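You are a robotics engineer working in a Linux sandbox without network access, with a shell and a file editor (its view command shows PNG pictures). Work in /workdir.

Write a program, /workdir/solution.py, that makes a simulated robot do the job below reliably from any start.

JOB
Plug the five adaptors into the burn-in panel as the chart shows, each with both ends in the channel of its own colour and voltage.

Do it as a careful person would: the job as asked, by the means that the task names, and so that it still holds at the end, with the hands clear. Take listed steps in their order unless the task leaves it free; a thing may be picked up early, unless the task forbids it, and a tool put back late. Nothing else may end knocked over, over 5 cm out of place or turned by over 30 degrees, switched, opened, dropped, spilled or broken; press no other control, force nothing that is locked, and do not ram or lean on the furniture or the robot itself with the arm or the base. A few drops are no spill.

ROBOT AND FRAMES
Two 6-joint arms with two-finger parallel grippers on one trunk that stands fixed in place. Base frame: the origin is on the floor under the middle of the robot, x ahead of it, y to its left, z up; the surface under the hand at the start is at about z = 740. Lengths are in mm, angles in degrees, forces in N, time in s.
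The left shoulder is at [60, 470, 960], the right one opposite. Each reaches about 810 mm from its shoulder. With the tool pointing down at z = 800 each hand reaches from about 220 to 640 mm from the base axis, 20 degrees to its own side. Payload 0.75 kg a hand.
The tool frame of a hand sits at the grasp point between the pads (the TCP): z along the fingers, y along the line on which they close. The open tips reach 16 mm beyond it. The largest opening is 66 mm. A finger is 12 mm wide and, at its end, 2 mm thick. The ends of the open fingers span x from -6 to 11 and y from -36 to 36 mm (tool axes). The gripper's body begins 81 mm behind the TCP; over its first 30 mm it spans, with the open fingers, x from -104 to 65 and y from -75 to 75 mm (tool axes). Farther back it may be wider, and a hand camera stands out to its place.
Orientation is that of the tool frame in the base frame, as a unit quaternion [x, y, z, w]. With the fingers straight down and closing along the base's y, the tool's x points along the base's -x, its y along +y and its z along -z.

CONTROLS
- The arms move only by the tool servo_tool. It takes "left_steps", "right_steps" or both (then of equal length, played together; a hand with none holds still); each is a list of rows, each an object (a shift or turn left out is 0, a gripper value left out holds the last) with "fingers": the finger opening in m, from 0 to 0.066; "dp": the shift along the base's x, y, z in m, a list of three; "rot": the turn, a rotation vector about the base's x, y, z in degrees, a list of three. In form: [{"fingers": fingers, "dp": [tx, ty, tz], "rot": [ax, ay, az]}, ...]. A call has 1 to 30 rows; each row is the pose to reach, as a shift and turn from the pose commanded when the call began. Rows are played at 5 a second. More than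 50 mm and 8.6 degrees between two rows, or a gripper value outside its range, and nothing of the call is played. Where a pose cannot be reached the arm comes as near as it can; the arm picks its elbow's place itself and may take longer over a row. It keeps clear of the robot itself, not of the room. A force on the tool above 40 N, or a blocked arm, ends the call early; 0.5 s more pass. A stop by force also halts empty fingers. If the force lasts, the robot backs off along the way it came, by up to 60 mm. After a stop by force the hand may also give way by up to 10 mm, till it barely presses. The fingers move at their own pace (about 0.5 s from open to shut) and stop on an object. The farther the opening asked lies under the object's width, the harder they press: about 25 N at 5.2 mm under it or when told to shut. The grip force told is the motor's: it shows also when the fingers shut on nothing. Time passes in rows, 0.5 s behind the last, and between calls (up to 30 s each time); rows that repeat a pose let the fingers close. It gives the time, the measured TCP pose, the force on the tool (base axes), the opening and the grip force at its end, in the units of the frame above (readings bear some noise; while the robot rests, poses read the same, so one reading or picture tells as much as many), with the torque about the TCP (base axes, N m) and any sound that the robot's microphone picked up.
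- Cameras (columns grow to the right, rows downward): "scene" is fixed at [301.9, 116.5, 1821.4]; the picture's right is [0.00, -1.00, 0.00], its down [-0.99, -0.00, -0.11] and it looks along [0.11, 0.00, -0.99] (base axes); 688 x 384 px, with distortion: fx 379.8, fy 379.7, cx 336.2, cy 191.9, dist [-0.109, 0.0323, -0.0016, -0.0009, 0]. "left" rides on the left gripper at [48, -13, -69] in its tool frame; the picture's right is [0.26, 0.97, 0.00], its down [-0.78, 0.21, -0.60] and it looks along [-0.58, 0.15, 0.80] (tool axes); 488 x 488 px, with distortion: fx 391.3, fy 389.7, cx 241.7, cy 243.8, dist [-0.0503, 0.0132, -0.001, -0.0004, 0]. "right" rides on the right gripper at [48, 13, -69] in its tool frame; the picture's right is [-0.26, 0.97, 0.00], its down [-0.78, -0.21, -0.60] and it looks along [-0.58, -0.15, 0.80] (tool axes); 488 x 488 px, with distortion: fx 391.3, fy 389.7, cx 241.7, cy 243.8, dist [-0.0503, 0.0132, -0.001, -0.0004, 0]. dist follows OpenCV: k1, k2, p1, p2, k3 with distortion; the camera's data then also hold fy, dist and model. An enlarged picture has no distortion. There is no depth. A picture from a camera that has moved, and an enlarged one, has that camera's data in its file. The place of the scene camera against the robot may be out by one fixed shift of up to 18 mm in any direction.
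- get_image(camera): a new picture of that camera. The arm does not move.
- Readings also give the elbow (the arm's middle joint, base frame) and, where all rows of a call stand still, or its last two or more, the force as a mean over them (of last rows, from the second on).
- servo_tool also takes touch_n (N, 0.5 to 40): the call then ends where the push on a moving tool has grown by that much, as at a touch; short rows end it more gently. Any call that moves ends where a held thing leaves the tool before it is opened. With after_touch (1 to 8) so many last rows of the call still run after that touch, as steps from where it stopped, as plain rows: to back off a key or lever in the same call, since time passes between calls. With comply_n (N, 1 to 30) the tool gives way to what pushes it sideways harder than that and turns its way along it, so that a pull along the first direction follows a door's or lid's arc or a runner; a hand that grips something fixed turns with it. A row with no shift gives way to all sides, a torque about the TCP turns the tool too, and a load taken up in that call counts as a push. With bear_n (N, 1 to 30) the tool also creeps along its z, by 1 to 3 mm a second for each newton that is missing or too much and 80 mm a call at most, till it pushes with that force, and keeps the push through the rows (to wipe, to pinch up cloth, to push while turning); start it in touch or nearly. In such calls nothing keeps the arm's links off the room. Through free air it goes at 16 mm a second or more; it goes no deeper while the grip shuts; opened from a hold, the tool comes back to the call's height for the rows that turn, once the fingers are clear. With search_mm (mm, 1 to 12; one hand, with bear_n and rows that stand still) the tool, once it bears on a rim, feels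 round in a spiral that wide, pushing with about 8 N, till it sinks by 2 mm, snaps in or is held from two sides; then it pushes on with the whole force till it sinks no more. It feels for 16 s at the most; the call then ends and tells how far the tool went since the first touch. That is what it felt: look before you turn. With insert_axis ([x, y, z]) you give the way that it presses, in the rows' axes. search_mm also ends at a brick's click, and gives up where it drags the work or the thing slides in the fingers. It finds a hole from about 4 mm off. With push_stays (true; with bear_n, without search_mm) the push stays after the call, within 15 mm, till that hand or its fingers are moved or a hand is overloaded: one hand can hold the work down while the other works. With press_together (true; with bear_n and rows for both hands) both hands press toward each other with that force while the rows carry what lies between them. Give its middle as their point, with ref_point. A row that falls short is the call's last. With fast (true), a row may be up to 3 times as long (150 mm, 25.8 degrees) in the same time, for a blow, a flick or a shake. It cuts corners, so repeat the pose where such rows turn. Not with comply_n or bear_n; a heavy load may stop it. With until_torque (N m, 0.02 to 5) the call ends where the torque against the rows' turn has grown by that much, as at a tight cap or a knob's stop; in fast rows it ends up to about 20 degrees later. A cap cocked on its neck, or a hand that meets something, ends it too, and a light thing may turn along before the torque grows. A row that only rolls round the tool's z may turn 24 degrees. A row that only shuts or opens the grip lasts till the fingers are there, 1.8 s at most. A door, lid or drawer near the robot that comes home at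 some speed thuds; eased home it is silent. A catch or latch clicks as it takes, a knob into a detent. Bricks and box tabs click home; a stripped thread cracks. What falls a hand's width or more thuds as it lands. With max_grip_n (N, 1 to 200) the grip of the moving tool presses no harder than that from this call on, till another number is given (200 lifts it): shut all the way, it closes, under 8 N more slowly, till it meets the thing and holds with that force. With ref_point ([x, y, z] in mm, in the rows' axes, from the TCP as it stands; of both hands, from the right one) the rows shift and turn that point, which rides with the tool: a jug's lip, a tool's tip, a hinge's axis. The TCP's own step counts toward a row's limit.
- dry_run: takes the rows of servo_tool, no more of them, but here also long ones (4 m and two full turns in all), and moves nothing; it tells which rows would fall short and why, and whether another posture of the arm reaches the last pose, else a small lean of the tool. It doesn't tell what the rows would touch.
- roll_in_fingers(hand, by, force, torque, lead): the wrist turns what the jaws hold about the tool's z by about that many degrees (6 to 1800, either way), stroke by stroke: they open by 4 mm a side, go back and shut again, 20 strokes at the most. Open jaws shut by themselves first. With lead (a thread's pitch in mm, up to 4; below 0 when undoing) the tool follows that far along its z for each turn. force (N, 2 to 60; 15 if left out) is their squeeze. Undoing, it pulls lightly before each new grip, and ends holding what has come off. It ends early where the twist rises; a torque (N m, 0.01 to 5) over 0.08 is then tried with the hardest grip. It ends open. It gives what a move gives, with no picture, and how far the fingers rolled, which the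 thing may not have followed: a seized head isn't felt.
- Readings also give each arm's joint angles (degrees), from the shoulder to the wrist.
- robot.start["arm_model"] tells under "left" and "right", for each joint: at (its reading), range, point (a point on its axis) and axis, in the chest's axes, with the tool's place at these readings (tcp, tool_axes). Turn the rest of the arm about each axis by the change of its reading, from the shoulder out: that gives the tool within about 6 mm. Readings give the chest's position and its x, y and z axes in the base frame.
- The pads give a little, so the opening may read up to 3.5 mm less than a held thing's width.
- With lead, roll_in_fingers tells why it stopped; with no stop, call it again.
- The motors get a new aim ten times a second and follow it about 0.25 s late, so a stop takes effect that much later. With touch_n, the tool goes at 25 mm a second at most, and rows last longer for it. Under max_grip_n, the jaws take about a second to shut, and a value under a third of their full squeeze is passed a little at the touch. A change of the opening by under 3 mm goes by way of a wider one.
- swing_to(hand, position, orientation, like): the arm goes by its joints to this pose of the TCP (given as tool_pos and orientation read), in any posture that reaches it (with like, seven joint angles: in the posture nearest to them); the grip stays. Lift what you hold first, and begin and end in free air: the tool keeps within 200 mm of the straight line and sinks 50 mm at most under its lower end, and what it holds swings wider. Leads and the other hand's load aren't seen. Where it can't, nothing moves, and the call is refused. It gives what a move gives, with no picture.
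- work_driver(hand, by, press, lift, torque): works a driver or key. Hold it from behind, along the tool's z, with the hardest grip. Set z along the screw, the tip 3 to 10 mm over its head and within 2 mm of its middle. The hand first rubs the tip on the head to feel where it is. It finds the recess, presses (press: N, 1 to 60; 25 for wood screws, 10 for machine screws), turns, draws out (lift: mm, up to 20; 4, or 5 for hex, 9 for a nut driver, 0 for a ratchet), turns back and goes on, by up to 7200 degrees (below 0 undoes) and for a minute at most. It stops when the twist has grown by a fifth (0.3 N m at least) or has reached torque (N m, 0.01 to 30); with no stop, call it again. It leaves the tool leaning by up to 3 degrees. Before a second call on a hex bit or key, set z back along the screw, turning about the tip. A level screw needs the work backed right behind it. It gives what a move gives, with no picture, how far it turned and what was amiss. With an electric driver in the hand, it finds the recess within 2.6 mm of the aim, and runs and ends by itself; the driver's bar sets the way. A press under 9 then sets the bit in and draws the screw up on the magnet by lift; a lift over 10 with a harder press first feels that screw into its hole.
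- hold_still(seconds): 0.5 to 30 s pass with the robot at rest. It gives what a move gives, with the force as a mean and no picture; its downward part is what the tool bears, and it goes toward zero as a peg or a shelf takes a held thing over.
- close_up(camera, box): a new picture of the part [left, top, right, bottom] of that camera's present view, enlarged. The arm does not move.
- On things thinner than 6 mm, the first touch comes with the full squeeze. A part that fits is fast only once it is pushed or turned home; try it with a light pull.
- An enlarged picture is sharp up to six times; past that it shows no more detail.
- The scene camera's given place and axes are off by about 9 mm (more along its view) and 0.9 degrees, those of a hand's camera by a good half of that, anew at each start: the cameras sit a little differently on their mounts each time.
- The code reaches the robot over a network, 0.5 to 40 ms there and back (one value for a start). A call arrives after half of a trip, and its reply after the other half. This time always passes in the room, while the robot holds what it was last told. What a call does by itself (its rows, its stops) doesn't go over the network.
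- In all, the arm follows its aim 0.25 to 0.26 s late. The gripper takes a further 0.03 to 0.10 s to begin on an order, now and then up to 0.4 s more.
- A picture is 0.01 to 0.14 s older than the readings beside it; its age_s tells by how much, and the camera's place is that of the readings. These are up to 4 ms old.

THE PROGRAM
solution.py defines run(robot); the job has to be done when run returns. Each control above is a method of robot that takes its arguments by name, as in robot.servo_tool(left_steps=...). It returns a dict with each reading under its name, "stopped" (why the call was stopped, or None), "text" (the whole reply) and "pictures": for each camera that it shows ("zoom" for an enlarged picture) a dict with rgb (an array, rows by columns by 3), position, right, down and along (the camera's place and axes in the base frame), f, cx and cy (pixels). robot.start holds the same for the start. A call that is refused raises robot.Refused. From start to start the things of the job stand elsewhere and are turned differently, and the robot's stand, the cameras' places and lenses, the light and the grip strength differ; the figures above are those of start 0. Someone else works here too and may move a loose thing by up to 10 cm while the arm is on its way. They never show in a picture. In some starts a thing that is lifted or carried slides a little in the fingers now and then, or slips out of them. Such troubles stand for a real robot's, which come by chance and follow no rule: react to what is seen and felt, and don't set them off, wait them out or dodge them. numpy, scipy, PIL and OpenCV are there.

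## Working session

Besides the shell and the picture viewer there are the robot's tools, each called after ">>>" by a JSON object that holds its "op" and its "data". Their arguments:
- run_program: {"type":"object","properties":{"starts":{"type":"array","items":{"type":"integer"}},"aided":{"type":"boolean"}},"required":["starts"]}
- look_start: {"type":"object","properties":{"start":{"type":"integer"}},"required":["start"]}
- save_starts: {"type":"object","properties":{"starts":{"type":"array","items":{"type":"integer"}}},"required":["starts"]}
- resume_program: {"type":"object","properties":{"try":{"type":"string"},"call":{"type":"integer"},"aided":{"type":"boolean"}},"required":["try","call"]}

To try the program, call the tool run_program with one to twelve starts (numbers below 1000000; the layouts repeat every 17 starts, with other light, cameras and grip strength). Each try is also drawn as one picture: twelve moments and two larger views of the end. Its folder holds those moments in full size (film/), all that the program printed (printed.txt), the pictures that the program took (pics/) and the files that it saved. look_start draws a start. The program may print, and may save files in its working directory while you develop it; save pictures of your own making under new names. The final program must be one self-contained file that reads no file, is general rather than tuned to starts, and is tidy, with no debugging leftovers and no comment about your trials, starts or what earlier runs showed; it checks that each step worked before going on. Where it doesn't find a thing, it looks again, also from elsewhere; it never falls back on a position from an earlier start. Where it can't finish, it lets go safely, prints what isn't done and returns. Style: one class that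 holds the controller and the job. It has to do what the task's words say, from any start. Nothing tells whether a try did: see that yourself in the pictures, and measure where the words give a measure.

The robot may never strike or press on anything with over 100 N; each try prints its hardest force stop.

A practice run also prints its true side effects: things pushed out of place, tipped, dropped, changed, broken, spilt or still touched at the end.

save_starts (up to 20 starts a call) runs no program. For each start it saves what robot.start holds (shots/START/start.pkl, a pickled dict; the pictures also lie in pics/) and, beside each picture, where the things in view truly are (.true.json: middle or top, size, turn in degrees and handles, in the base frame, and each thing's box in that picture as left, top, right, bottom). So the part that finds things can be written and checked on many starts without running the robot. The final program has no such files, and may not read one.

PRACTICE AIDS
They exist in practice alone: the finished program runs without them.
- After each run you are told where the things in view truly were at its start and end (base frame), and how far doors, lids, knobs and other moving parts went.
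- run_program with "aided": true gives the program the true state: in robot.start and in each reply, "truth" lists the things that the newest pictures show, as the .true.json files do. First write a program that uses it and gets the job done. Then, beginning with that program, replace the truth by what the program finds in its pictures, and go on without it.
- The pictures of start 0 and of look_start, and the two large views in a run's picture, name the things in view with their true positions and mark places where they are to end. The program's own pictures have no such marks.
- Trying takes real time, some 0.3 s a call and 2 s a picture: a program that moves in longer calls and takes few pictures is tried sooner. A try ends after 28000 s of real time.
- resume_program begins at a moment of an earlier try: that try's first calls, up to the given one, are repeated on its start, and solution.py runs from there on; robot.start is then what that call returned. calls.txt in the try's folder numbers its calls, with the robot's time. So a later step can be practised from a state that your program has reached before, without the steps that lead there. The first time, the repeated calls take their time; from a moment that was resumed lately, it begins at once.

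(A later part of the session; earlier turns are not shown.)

>>> {"op": "run_program", "data": {"starts": [3013,3014,3015,3016,3017]}}

```text
start 3013: the program ran to its end; ended at 505 s after 471 calls; force stops 0; side effects: none; picture: runs/042_start3013/film.png
truly, at the start (base frame, mm): adaptor lead middle [270.0, 238.0, 744.0]; mains adaptor middle [404.0, 255.0, 752.0], turned -96.0 degrees; barrel plug middle [404.0, 203.0, 746.0], turned -94.0 degrees; adaptor lead middle [355.0, 307.0, 743.0]; mains adaptor middle [478.0, 371.0, 752.0], turned -73.0 degrees; barrel plug middle [489.0, 319.0, 746.0], turned -70.0 degrees; adaptor lead middle [312.0, -26.0, 743.0]; mains adaptor middle [431.0, 37.0, 752.0], turned -74.0 degrees; barrel plug middle [449.0, -12.0, 746.0], turned -74.0 degrees; adaptor lead middle [272.0, -113.0, 743.0]; mains adaptor middle [402.0, -78.0, 752.0], turned -87.0 degrees; barrel plug middle [409.0, -129.0, 746.0], turned -87.0 degrees; adaptor lead middle [361.0, 139.0, 743.0]; mains adaptor middle [491.0, 172.0, 752.0], turned -88.0 degrees; barrel plug middle [497.0, 120.0, 746.0], turned -88.0 degrees; bus bar middle [358.0, -375.0, 755.0], turned -90.0 degrees
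truly, at the end (base frame, mm): adaptor lead middle [399.0, 382.0, 767.0]; mains adaptor middle [527.0, 408.0, 795.0], turned -90.0 degrees; barrel plug middle [531.0, 348.0, 795.0], turned -90.0 degrees; adaptor lead middle [399.0, 246.0, 766.0]; mains adaptor middle [527.0, 284.0, 795.0], turned -90.0 degrees; barrel plug middle [531.0, 224.0, 795.0], turned -90.0 degrees; adaptor lead middle [399.0, 133.0, 767.0]; mains adaptor middle [527.0, 160.0, 795.0], turned -89.0 degrees; barrel plug middle [531.0, 100.0, 795.0], turned -89.0 degrees; adaptor lead middle [399.0, 9.0, 767.0]; mains adaptor middle [527.0, 36.0, 795.0], turned -89.0 degrees; barrel plug middle [531.0, -24.0, 795.0], turned -90.0 degrees; adaptor lead middle [399.0, -112.0, 767.0]; mains adaptor middle [527.0, -88.0, 795.0], turned -90.0 degrees; barrel plug middle [531.0, -148.0, 795.0], turned -91.0 degrees; bus bar middle [358.0, -375.0, 755.0], turned -90.0 degrees
All five adaptors are plugged in.

start 3014: the program ran to its end; ended at 515 s after 479 calls; force stops 0; side effects: none; picture: runs/042_start3014/film.png
truly, at the start (base frame, mm): adaptor lead middle [327.0, 214.0, 743.0]; mains adaptor middle [454.0, 261.0, 752.0], turned -82.0 degrees; barrel plug middle [465.0, 210.0, 746.0], turned -82.0 degrees; adaptor lead middle [348.0, 389.0, 743.0]; mains adaptor middle [469.0, 447.0, 752.0], turned -76.0 degrees; barrel plug middle [485.0, 397.0, 746.0], turned -76.0 degrees; adaptor lead middle [342.0, 30.0, 743.0]; mains adaptor middle [473.0, 62.0, 752.0], turned -88.0 degrees; barrel plug middle [479.0, 11.0, 746.0], turned -88.0 degrees; adaptor lead middle [353.0, -69.0, 743.0]; mains adaptor middle [486.0, -52.0, 752.0], turned -94.0 degrees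; barrel plug middle [486.0, -104.0, 746.0], turned -94.0 degrees; adaptor lead middle [300.0, 133.0, 743.0]; mains adaptor middle [431.0, 164.0, 752.0], turned -88.0 degrees; barrel plug middle [436.0, 112.0, 746.0], turned -88.0 degrees; bus bar middle [422.0, -375.0, 755.0], turned -90.0 degrees
truly, at the end (base frame, mm): adaptor lead middle [399.0, 383.0, 767.0]; mains adaptor middle [527.0, 408.0, 795.0], turned -90.0 degrees; barrel plug middle [531.0, 348.0, 795.0], turned -90.0 degrees; adaptor lead middle [399.0, 248.0, 766.0]; mains adaptor middle [527.0, 284.0, 795.0], turned -90.0 degrees; barrel plug middle [531.0, 224.0, 795.0], turned -89.0 degrees; adaptor lead middle [399.0, 134.0, 767.0]; mains adaptor middle [527.0, 160.0, 795.0], turned -90.0 degrees; barrel plug middle [531.0, 100.0, 795.0], turned -89.0 degrees; adaptor lead middle [399.0, 10.0, 767.0]; mains adaptor middle [527.0, 36.0, 795.0], turned -89.0 degrees; barrel plug middle [531.0, -24.0, 795.0], turned -91.0 degrees; adaptor lead middle [399.0, -122.0, 767.0]; mains adaptor middle [527.0, -88.0, 795.0], turned -90.0 degrees; barrel plug middle [531.0, -148.0, 795.0], turned -91.0 degrees; bus bar middle [358.0, -375.0, 755.0], turned -90.0 degrees
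All five adaptors are plugged in.

start 3015: the program ran to its end; ended at 575 s after 543 calls; force stops 0; side effects: none; picture: runs/042_start3015/film.png
truly, at the start (base frame, mm): adaptor lead middle [268.0, 280.0, 743.0]; mains adaptor middle [401.0, 260.0, 752.0], turned -110.0 degrees; barrel plug middle [387.0, 210.0, 746.0], turned -110.0 degrees; adaptor lead middle [320.0, 385.0, 743.0]; mains adaptor middle [454.0, 397.0, 752.0], turned -96.0 degrees; barrel plug middle [452.0, 345.0, 746.0], turned -96.0 degrees; adaptor lead middle [305.0, 17.0, 743.0]; mains adaptor middle [434.0, 53.0, 752.0], turned -86.0 degrees; barrel plug middle [442.0, 2.0, 746.0], turned -86.0 degrees; adaptor lead middle [282.0, -168.0, 743.0]; mains adaptor middle [392.0, -90.0, 752.0], turned -66.0 degrees; barrel plug middle [416.0, -136.0, 746.0], turned -66.0 degrees; adaptor lead middle [364.0, 105.0, 743.0]; mains adaptor middle [475.0, 182.0, 752.0], turned -67.0 degrees; barrel plug middle [499.0, 136.0, 746.0], turned -67.0 degrees
truly, at the end (base frame, mm): adaptor lead middle [399.0, 383.0, 767.0]; mains adaptor middle [527.0, 408.0, 795.0], turned -90.0 degrees; barrel plug middle [531.0, 348.0, 795.0], turned -90.0 degrees; adaptor lead middle [399.0, 247.0, 766.0]; mains adaptor middle [527.0, 284.0, 795.0], turned -90.0 degrees; barrel plug middle [531.0, 224.0, 795.0], turned -90.0 degrees; adaptor lead middle [399.0, 135.0, 767.0]; mains adaptor middle [527.0, 160.0, 795.0], turned -90.0 degrees; barrel plug middle [531.0, 100.0, 795.0], turned -89.0 degrees; adaptor lead middle [399.0, 9.0, 767.0]; mains adaptor middle [527.0, 36.0, 795.0], turned -89.0 degrees; barrel plug middle [530.0, -24.0, 795.0], turned -89.0 degrees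; adaptor lead middle [399.0, -126.0, 767.0]; mains adaptor middle [527.0, -88.0, 795.0], turned -91.0 degrees; barrel plug middle [531.0, -148.0, 795.0], turned -90.0 degrees; bus bar middle [358.0, -375.0, 755.0], turned -90.0 degrees
All five adaptors are plugged in.

start 3016: the program ran to its end; ended at 619 s after 573 calls; force stops 0; side effects: none; picture: runs/042_start3016/film.png
truly, at the start (base frame, mm): adaptor lead middle [302.0, 184.0, 743.0]; mains adaptor middle [411.0, 258.0, 752.0], turned -66.0 degrees; barrel plug middle [441.0, 214.0, 746.0], turned -71.0 degrees; adaptor lead middle [307.0, 356.0, 743.0]; mains adaptor middle [441.0, 371.0, 752.0], turned -96.0 degrees; barrel plug middle [439.0, 319.0, 746.0], turned -96.0 degrees; adaptor lead middle [312.0, 64.0, 743.0]; mains adaptor middle [441.0, 21.0, 752.0], turned -119.0 degrees; barrel plug middle [418.0, -25.0, 746.0], turned -120.0 degrees; adaptor lead middle [320.0, -77.0, 743.0]; mains adaptor middle [449.0, -115.0, 752.0], turned -118.0 degrees; barrel plug middle [428.0, -162.0, 746.0], turned -118.0 degrees; adaptor lead middle [336.0, 97.0, 744.0]; mains adaptor middle [457.0, 157.0, 752.0], turned -76.0 degrees; barrel plug middle [474.0, 108.0, 746.0], turned -76.0 degrees
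truly, at the end (base frame, mm): adaptor lead middle [399.0, 383.0, 767.0]; mains adaptor middle [527.0, 408.0, 795.0], turned -90.0 degrees; barrel plug middle [531.0, 348.0, 795.0], turned -90.0 degrees; adaptor lead middle [399.0, 263.0, 767.0]; mains adaptor middle [527.0, 284.0, 795.0], turned -90.0 degrees; barrel plug middle [531.0, 224.0, 795.0], turned -90.0 degrees; adaptor lead middle [404.0, 136.0, 763.0]; mains adaptor middle [527.0, 160.0, 795.0], turned -90.0 degrees; barrel plug middle [531.0, 100.0, 795.0], turned -89.0 degrees; adaptor lead middle [399.0, 10.0, 767.0]; mains adaptor middle [527.0, 36.0, 795.0], turned -90.0 degrees; barrel plug middle [531.0, -24.0, 795.0], turned -90.0 degrees; adaptor lead middle [403.0, -107.0, 768.0]; mains adaptor middle [527.0, -88.0, 795.0], turned -91.0 degrees; barrel plug middle [531.0, -148.0, 795.0], turned -90.0 degrees; bus bar middle [358.0, -375.0, 755.0], turned -90.0 degrees
All five adaptors are plugged in.

start 3017: the program ran to its end; ended at 623 s after 570 calls; force stops 0; side effects: none; picture: runs/042_start3017/film.png
truly, at the start (base frame, mm): adaptor lead middle [328.0, 219.0, 744.0]; mains adaptor middle [447.0, 282.0, 752.0], turned -73.0 degrees; barrel plug middle [465.0, 233.0, 746.0], turned -74.0 degrees; adaptor lead middle [323.0, 344.0, 743.0]; mains adaptor middle [443.0, 404.0, 752.0], turned -75.0 degrees; barrel plug middle [460.0, 355.0, 746.0], turned -75.0 degrees; adaptor lead middle [299.0, -47.0, 743.0]; mains adaptor middle [424.0, 1.0, 752.0], turned -81.0 degrees; barrel plug middle [437.0, -50.0, 746.0], turned -81.0 degrees; adaptor lead middle [327.0, -189.0, 743.0]; mains adaptor middle [440.0, -116.0, 752.0], turned -69.0 degrees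; barrel plug middle [462.0, -163.0, 746.0], turned -69.0 degrees; adaptor lead middle [350.0, 186.0, 744.0]; mains adaptor middle [488.0, 176.0, 752.0], turned -107.0 degrees; barrel plug middle [470.0, 127.0, 746.0], turned -97.0 degrees
truly, at the end (base frame, mm): adaptor lead middle [399.0, 380.0, 766.0]; mains adaptor middle [527.0, 408.0, 795.0], turned -90.0 degrees; barrel plug middle [531.0, 348.0, 795.0], turned -90.0 degrees; adaptor lead middle [399.0, 250.0, 767.0]; mains adaptor middle [527.0, 284.0, 795.0], turned -90.0 degrees; barrel plug middle [531.0, 224.0, 795.0], turned -90.0 degrees; adaptor lead middle [399.0, 136.0, 767.0]; mains adaptor middle [527.0, 160.0, 795.0], turned -91.0 degrees; barrel plug middle [531.0, 100.0, 795.0], turned -88.0 degrees; adaptor lead middle [399.0, 10.0, 767.0]; mains adaptor middle [527.0, 36.0, 795.0], turned -89.0 degrees; barrel plug middle [531.0, -24.0, 795.0], turned -90.0 degrees; adaptor lead middle [401.0, -118.0, 764.0]; mains adaptor middle [527.0, -88.0, 795.0], turned -90.0 degrees; barrel plug middle [531.0, -148.0, 795.0], turned -90.0 degrees; bus bar middle [358.0, -375.0, 755.0], turned -90.0 degrees
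All five adaptors are plugged in.
```

```bash
cd /workdir/runs; ls 041_start3004 041_start3004/film | head -40; ls 041_start3004/pics | tail -30; tail -32 041_start3004/calls.txt | cut -c1-140
```

```text
041_start3004:
calls.txt
film
film.png
pics
printed.txt
solution.py

041_start3004/film:
00_0s.png
01_24s.png
02_50s.png
03_81s.png
04_106s.png
05_137s.png
06_173s.png
07_221s.png
08_276s.png
09_362s.png
10_449s.png
11_532s.png
456_right.json
456_right.png
458_right.json
458_right.png
497_right.json
497_right.png
500_right.json
500_right.png
517_right.json
517_right.png
519_right.json
519_right.png
521_right.json
521_right.png
523_right.json
523_right.png
526_left.json
526_left.png
529_left.json
529_left.png
531_left.json
531_left.png
533_left.json
533_left.png
535_left.json
535_left.png
537_left.json
537_left.png
539_left.json
539_left.png
464 505.6 s servo_tool
465 506.3 s servo_tool
466 507.4 s servo_tool
467 509.1 s servo_tool
468 509.9 s servo_tool
469 510.6 s servo_tool
470 511.9 s servo_tool
471 513.0 s servo_tool
472 514.2 s servo_tool
473 514.2 s get_image
474 515.7 s servo_tool
475 515.7 s get_image
476 516.9 s servo_tool
477 516.9 s get_image
478 518.0 s servo_tool
479 518.0 s get_image
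480 520.5 s servo_tool
481 523.5 s servo_tool
482 523.5 s get_image
483 524.9 s servo_tool
484 524.9 s get_image
485 526.0 s servo_tool
486 526.0 s get_image
487 527.1 s servo_tool
488 527.1 s get_image
489 528.2 s servo_tool
490 528.2 s get_image
491 529.3 s servo_tool
492 529.3 s get_image
493 530.5 s servo_tool
494 530.5 s get_image
495 532.2 s servo_tool
```

```bash
cd /workdir/runs; cat > ../dev/t41.py <<'EOF'
import glob,cv2,numpy as np
ims=[]
for d in ('041_start3003','041_start3004','042_start3015'):
    fs=sorted(glob.glob(d+'/pics/*.png'),key=lambda f:int(f.split('/')[-1].split('_')[0]))
    right=[f for f in fs if 'right' in f]; left=[f for f in fs if 'left' in f]
    for f in (left[-1],left[-4],left[-6],right[-1],right[-3]):
        im=cv2.resize(cv2.rotate(cv2.imread(f),cv2.ROTATE_180),(380,380),interpolation=cv2.INTER_AREA)
        cv2.putText(im,d[9:]+' '+f.split('/')[-1],(3,14),0,.5,(255,0,255),1); ims.append(im)
cv2.imwrite('../v/a.png',np.vstack([np.hstack(ims[i:i+5]) for i in range(0,15,5)]))
EOF
python ../dev/t41.py; md5sum ../solution.py 041_start3001/solution.py 042_start3017/solution.py; cat 04[12]_*/printed.txt | sort | uniq -c
```

```text
a0fb38914265577ee4d5129de2a891ec  ../solution.py
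a0fb38914265577ee4d5129de2a891ec  041_start3001/solution.py
a0fb38914265577ee4d5129de2a891ec  042_start3017/solution.py
     17 All five adaptors are plugged in.
      1 black load: the hand did not get there
      1 black load: the plug did not go in
      1 blue load: the plug has moved
      1 red load: the plug slipped out of the fingers
      1 yellow load: the plug has turned in the fingers
```

View /workdir/v/a.png

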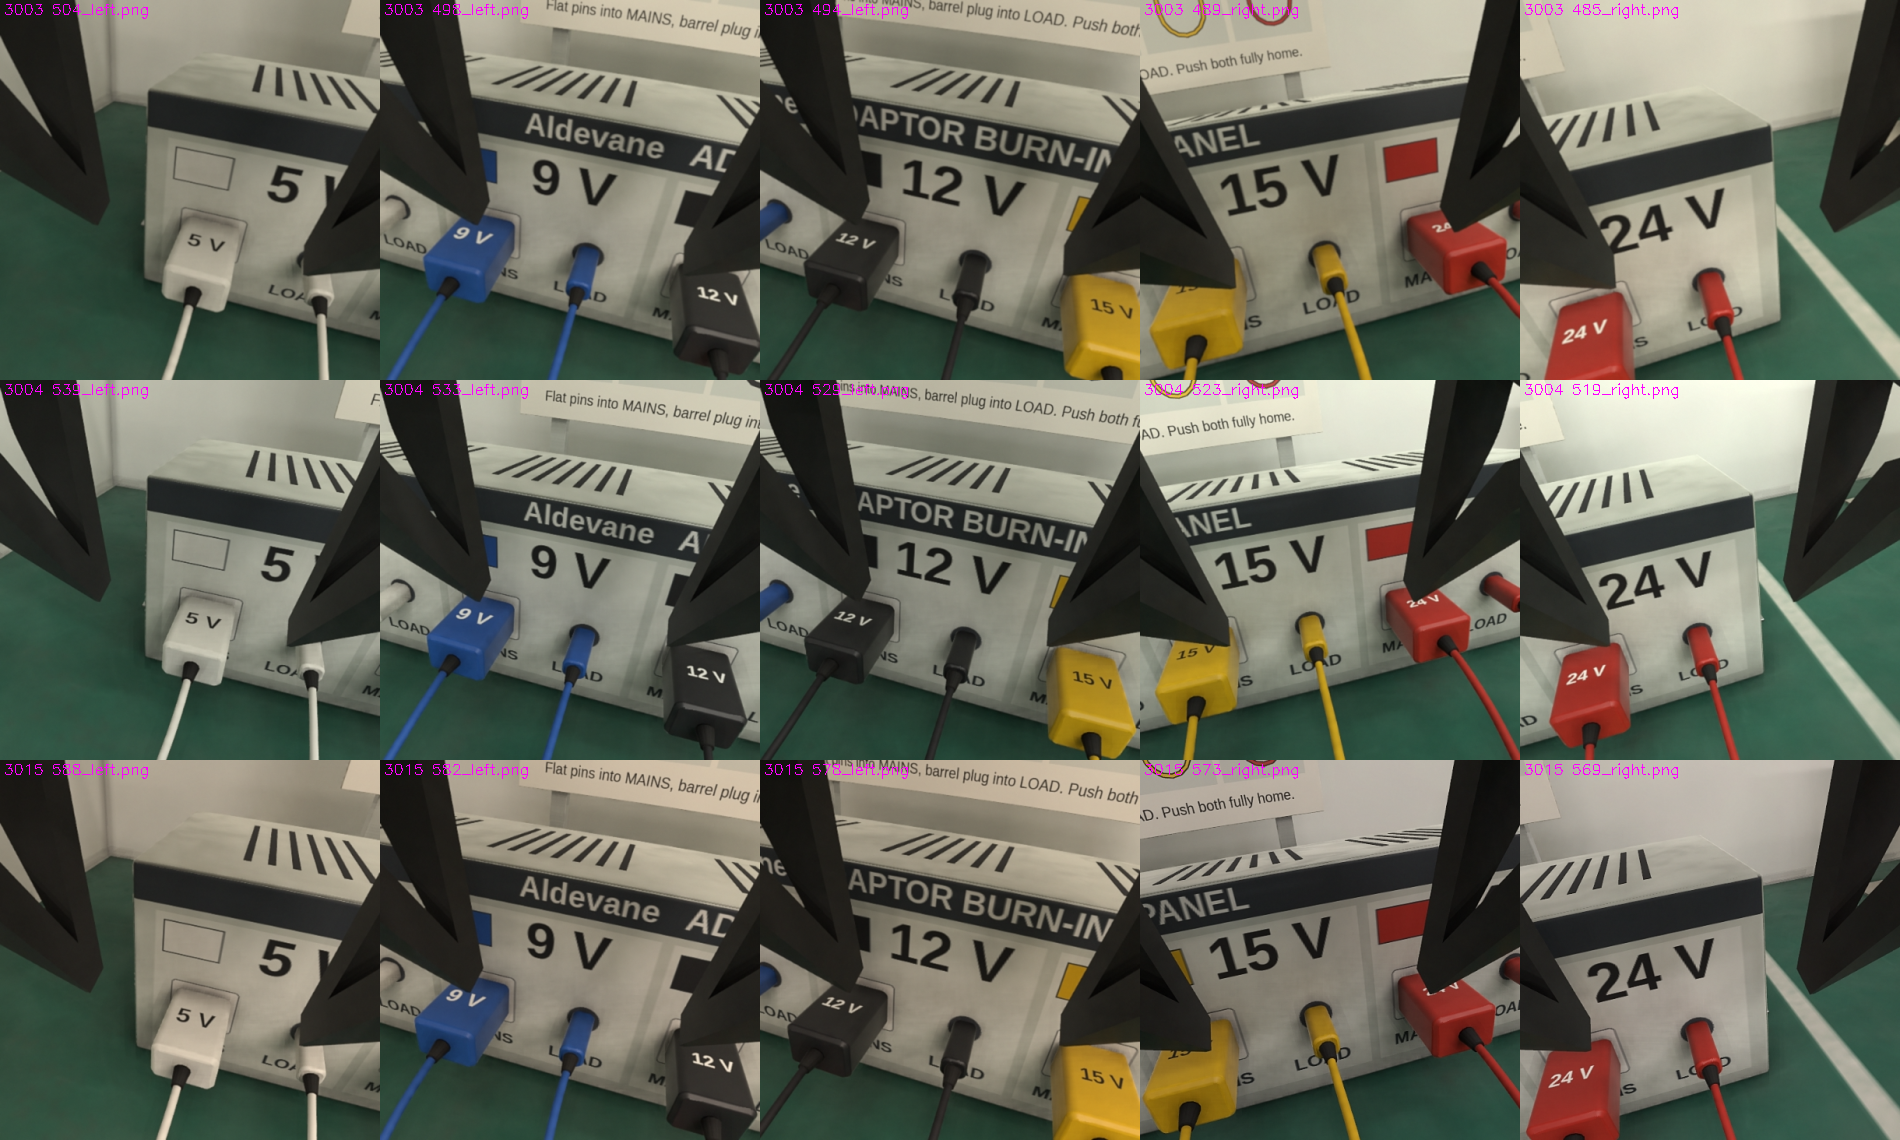

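View /workdir/runs/041_start3002/film.png

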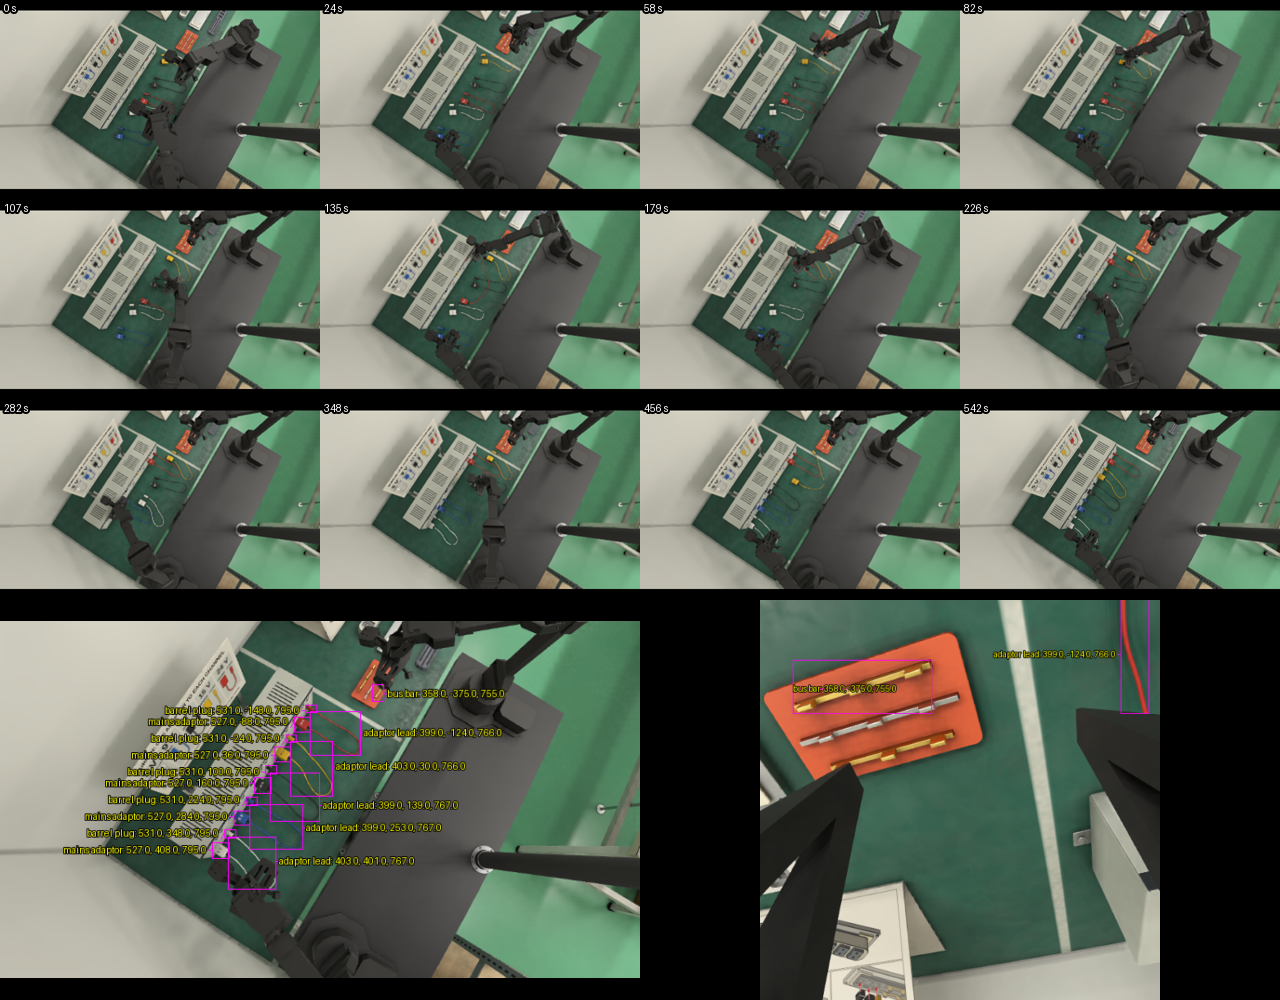

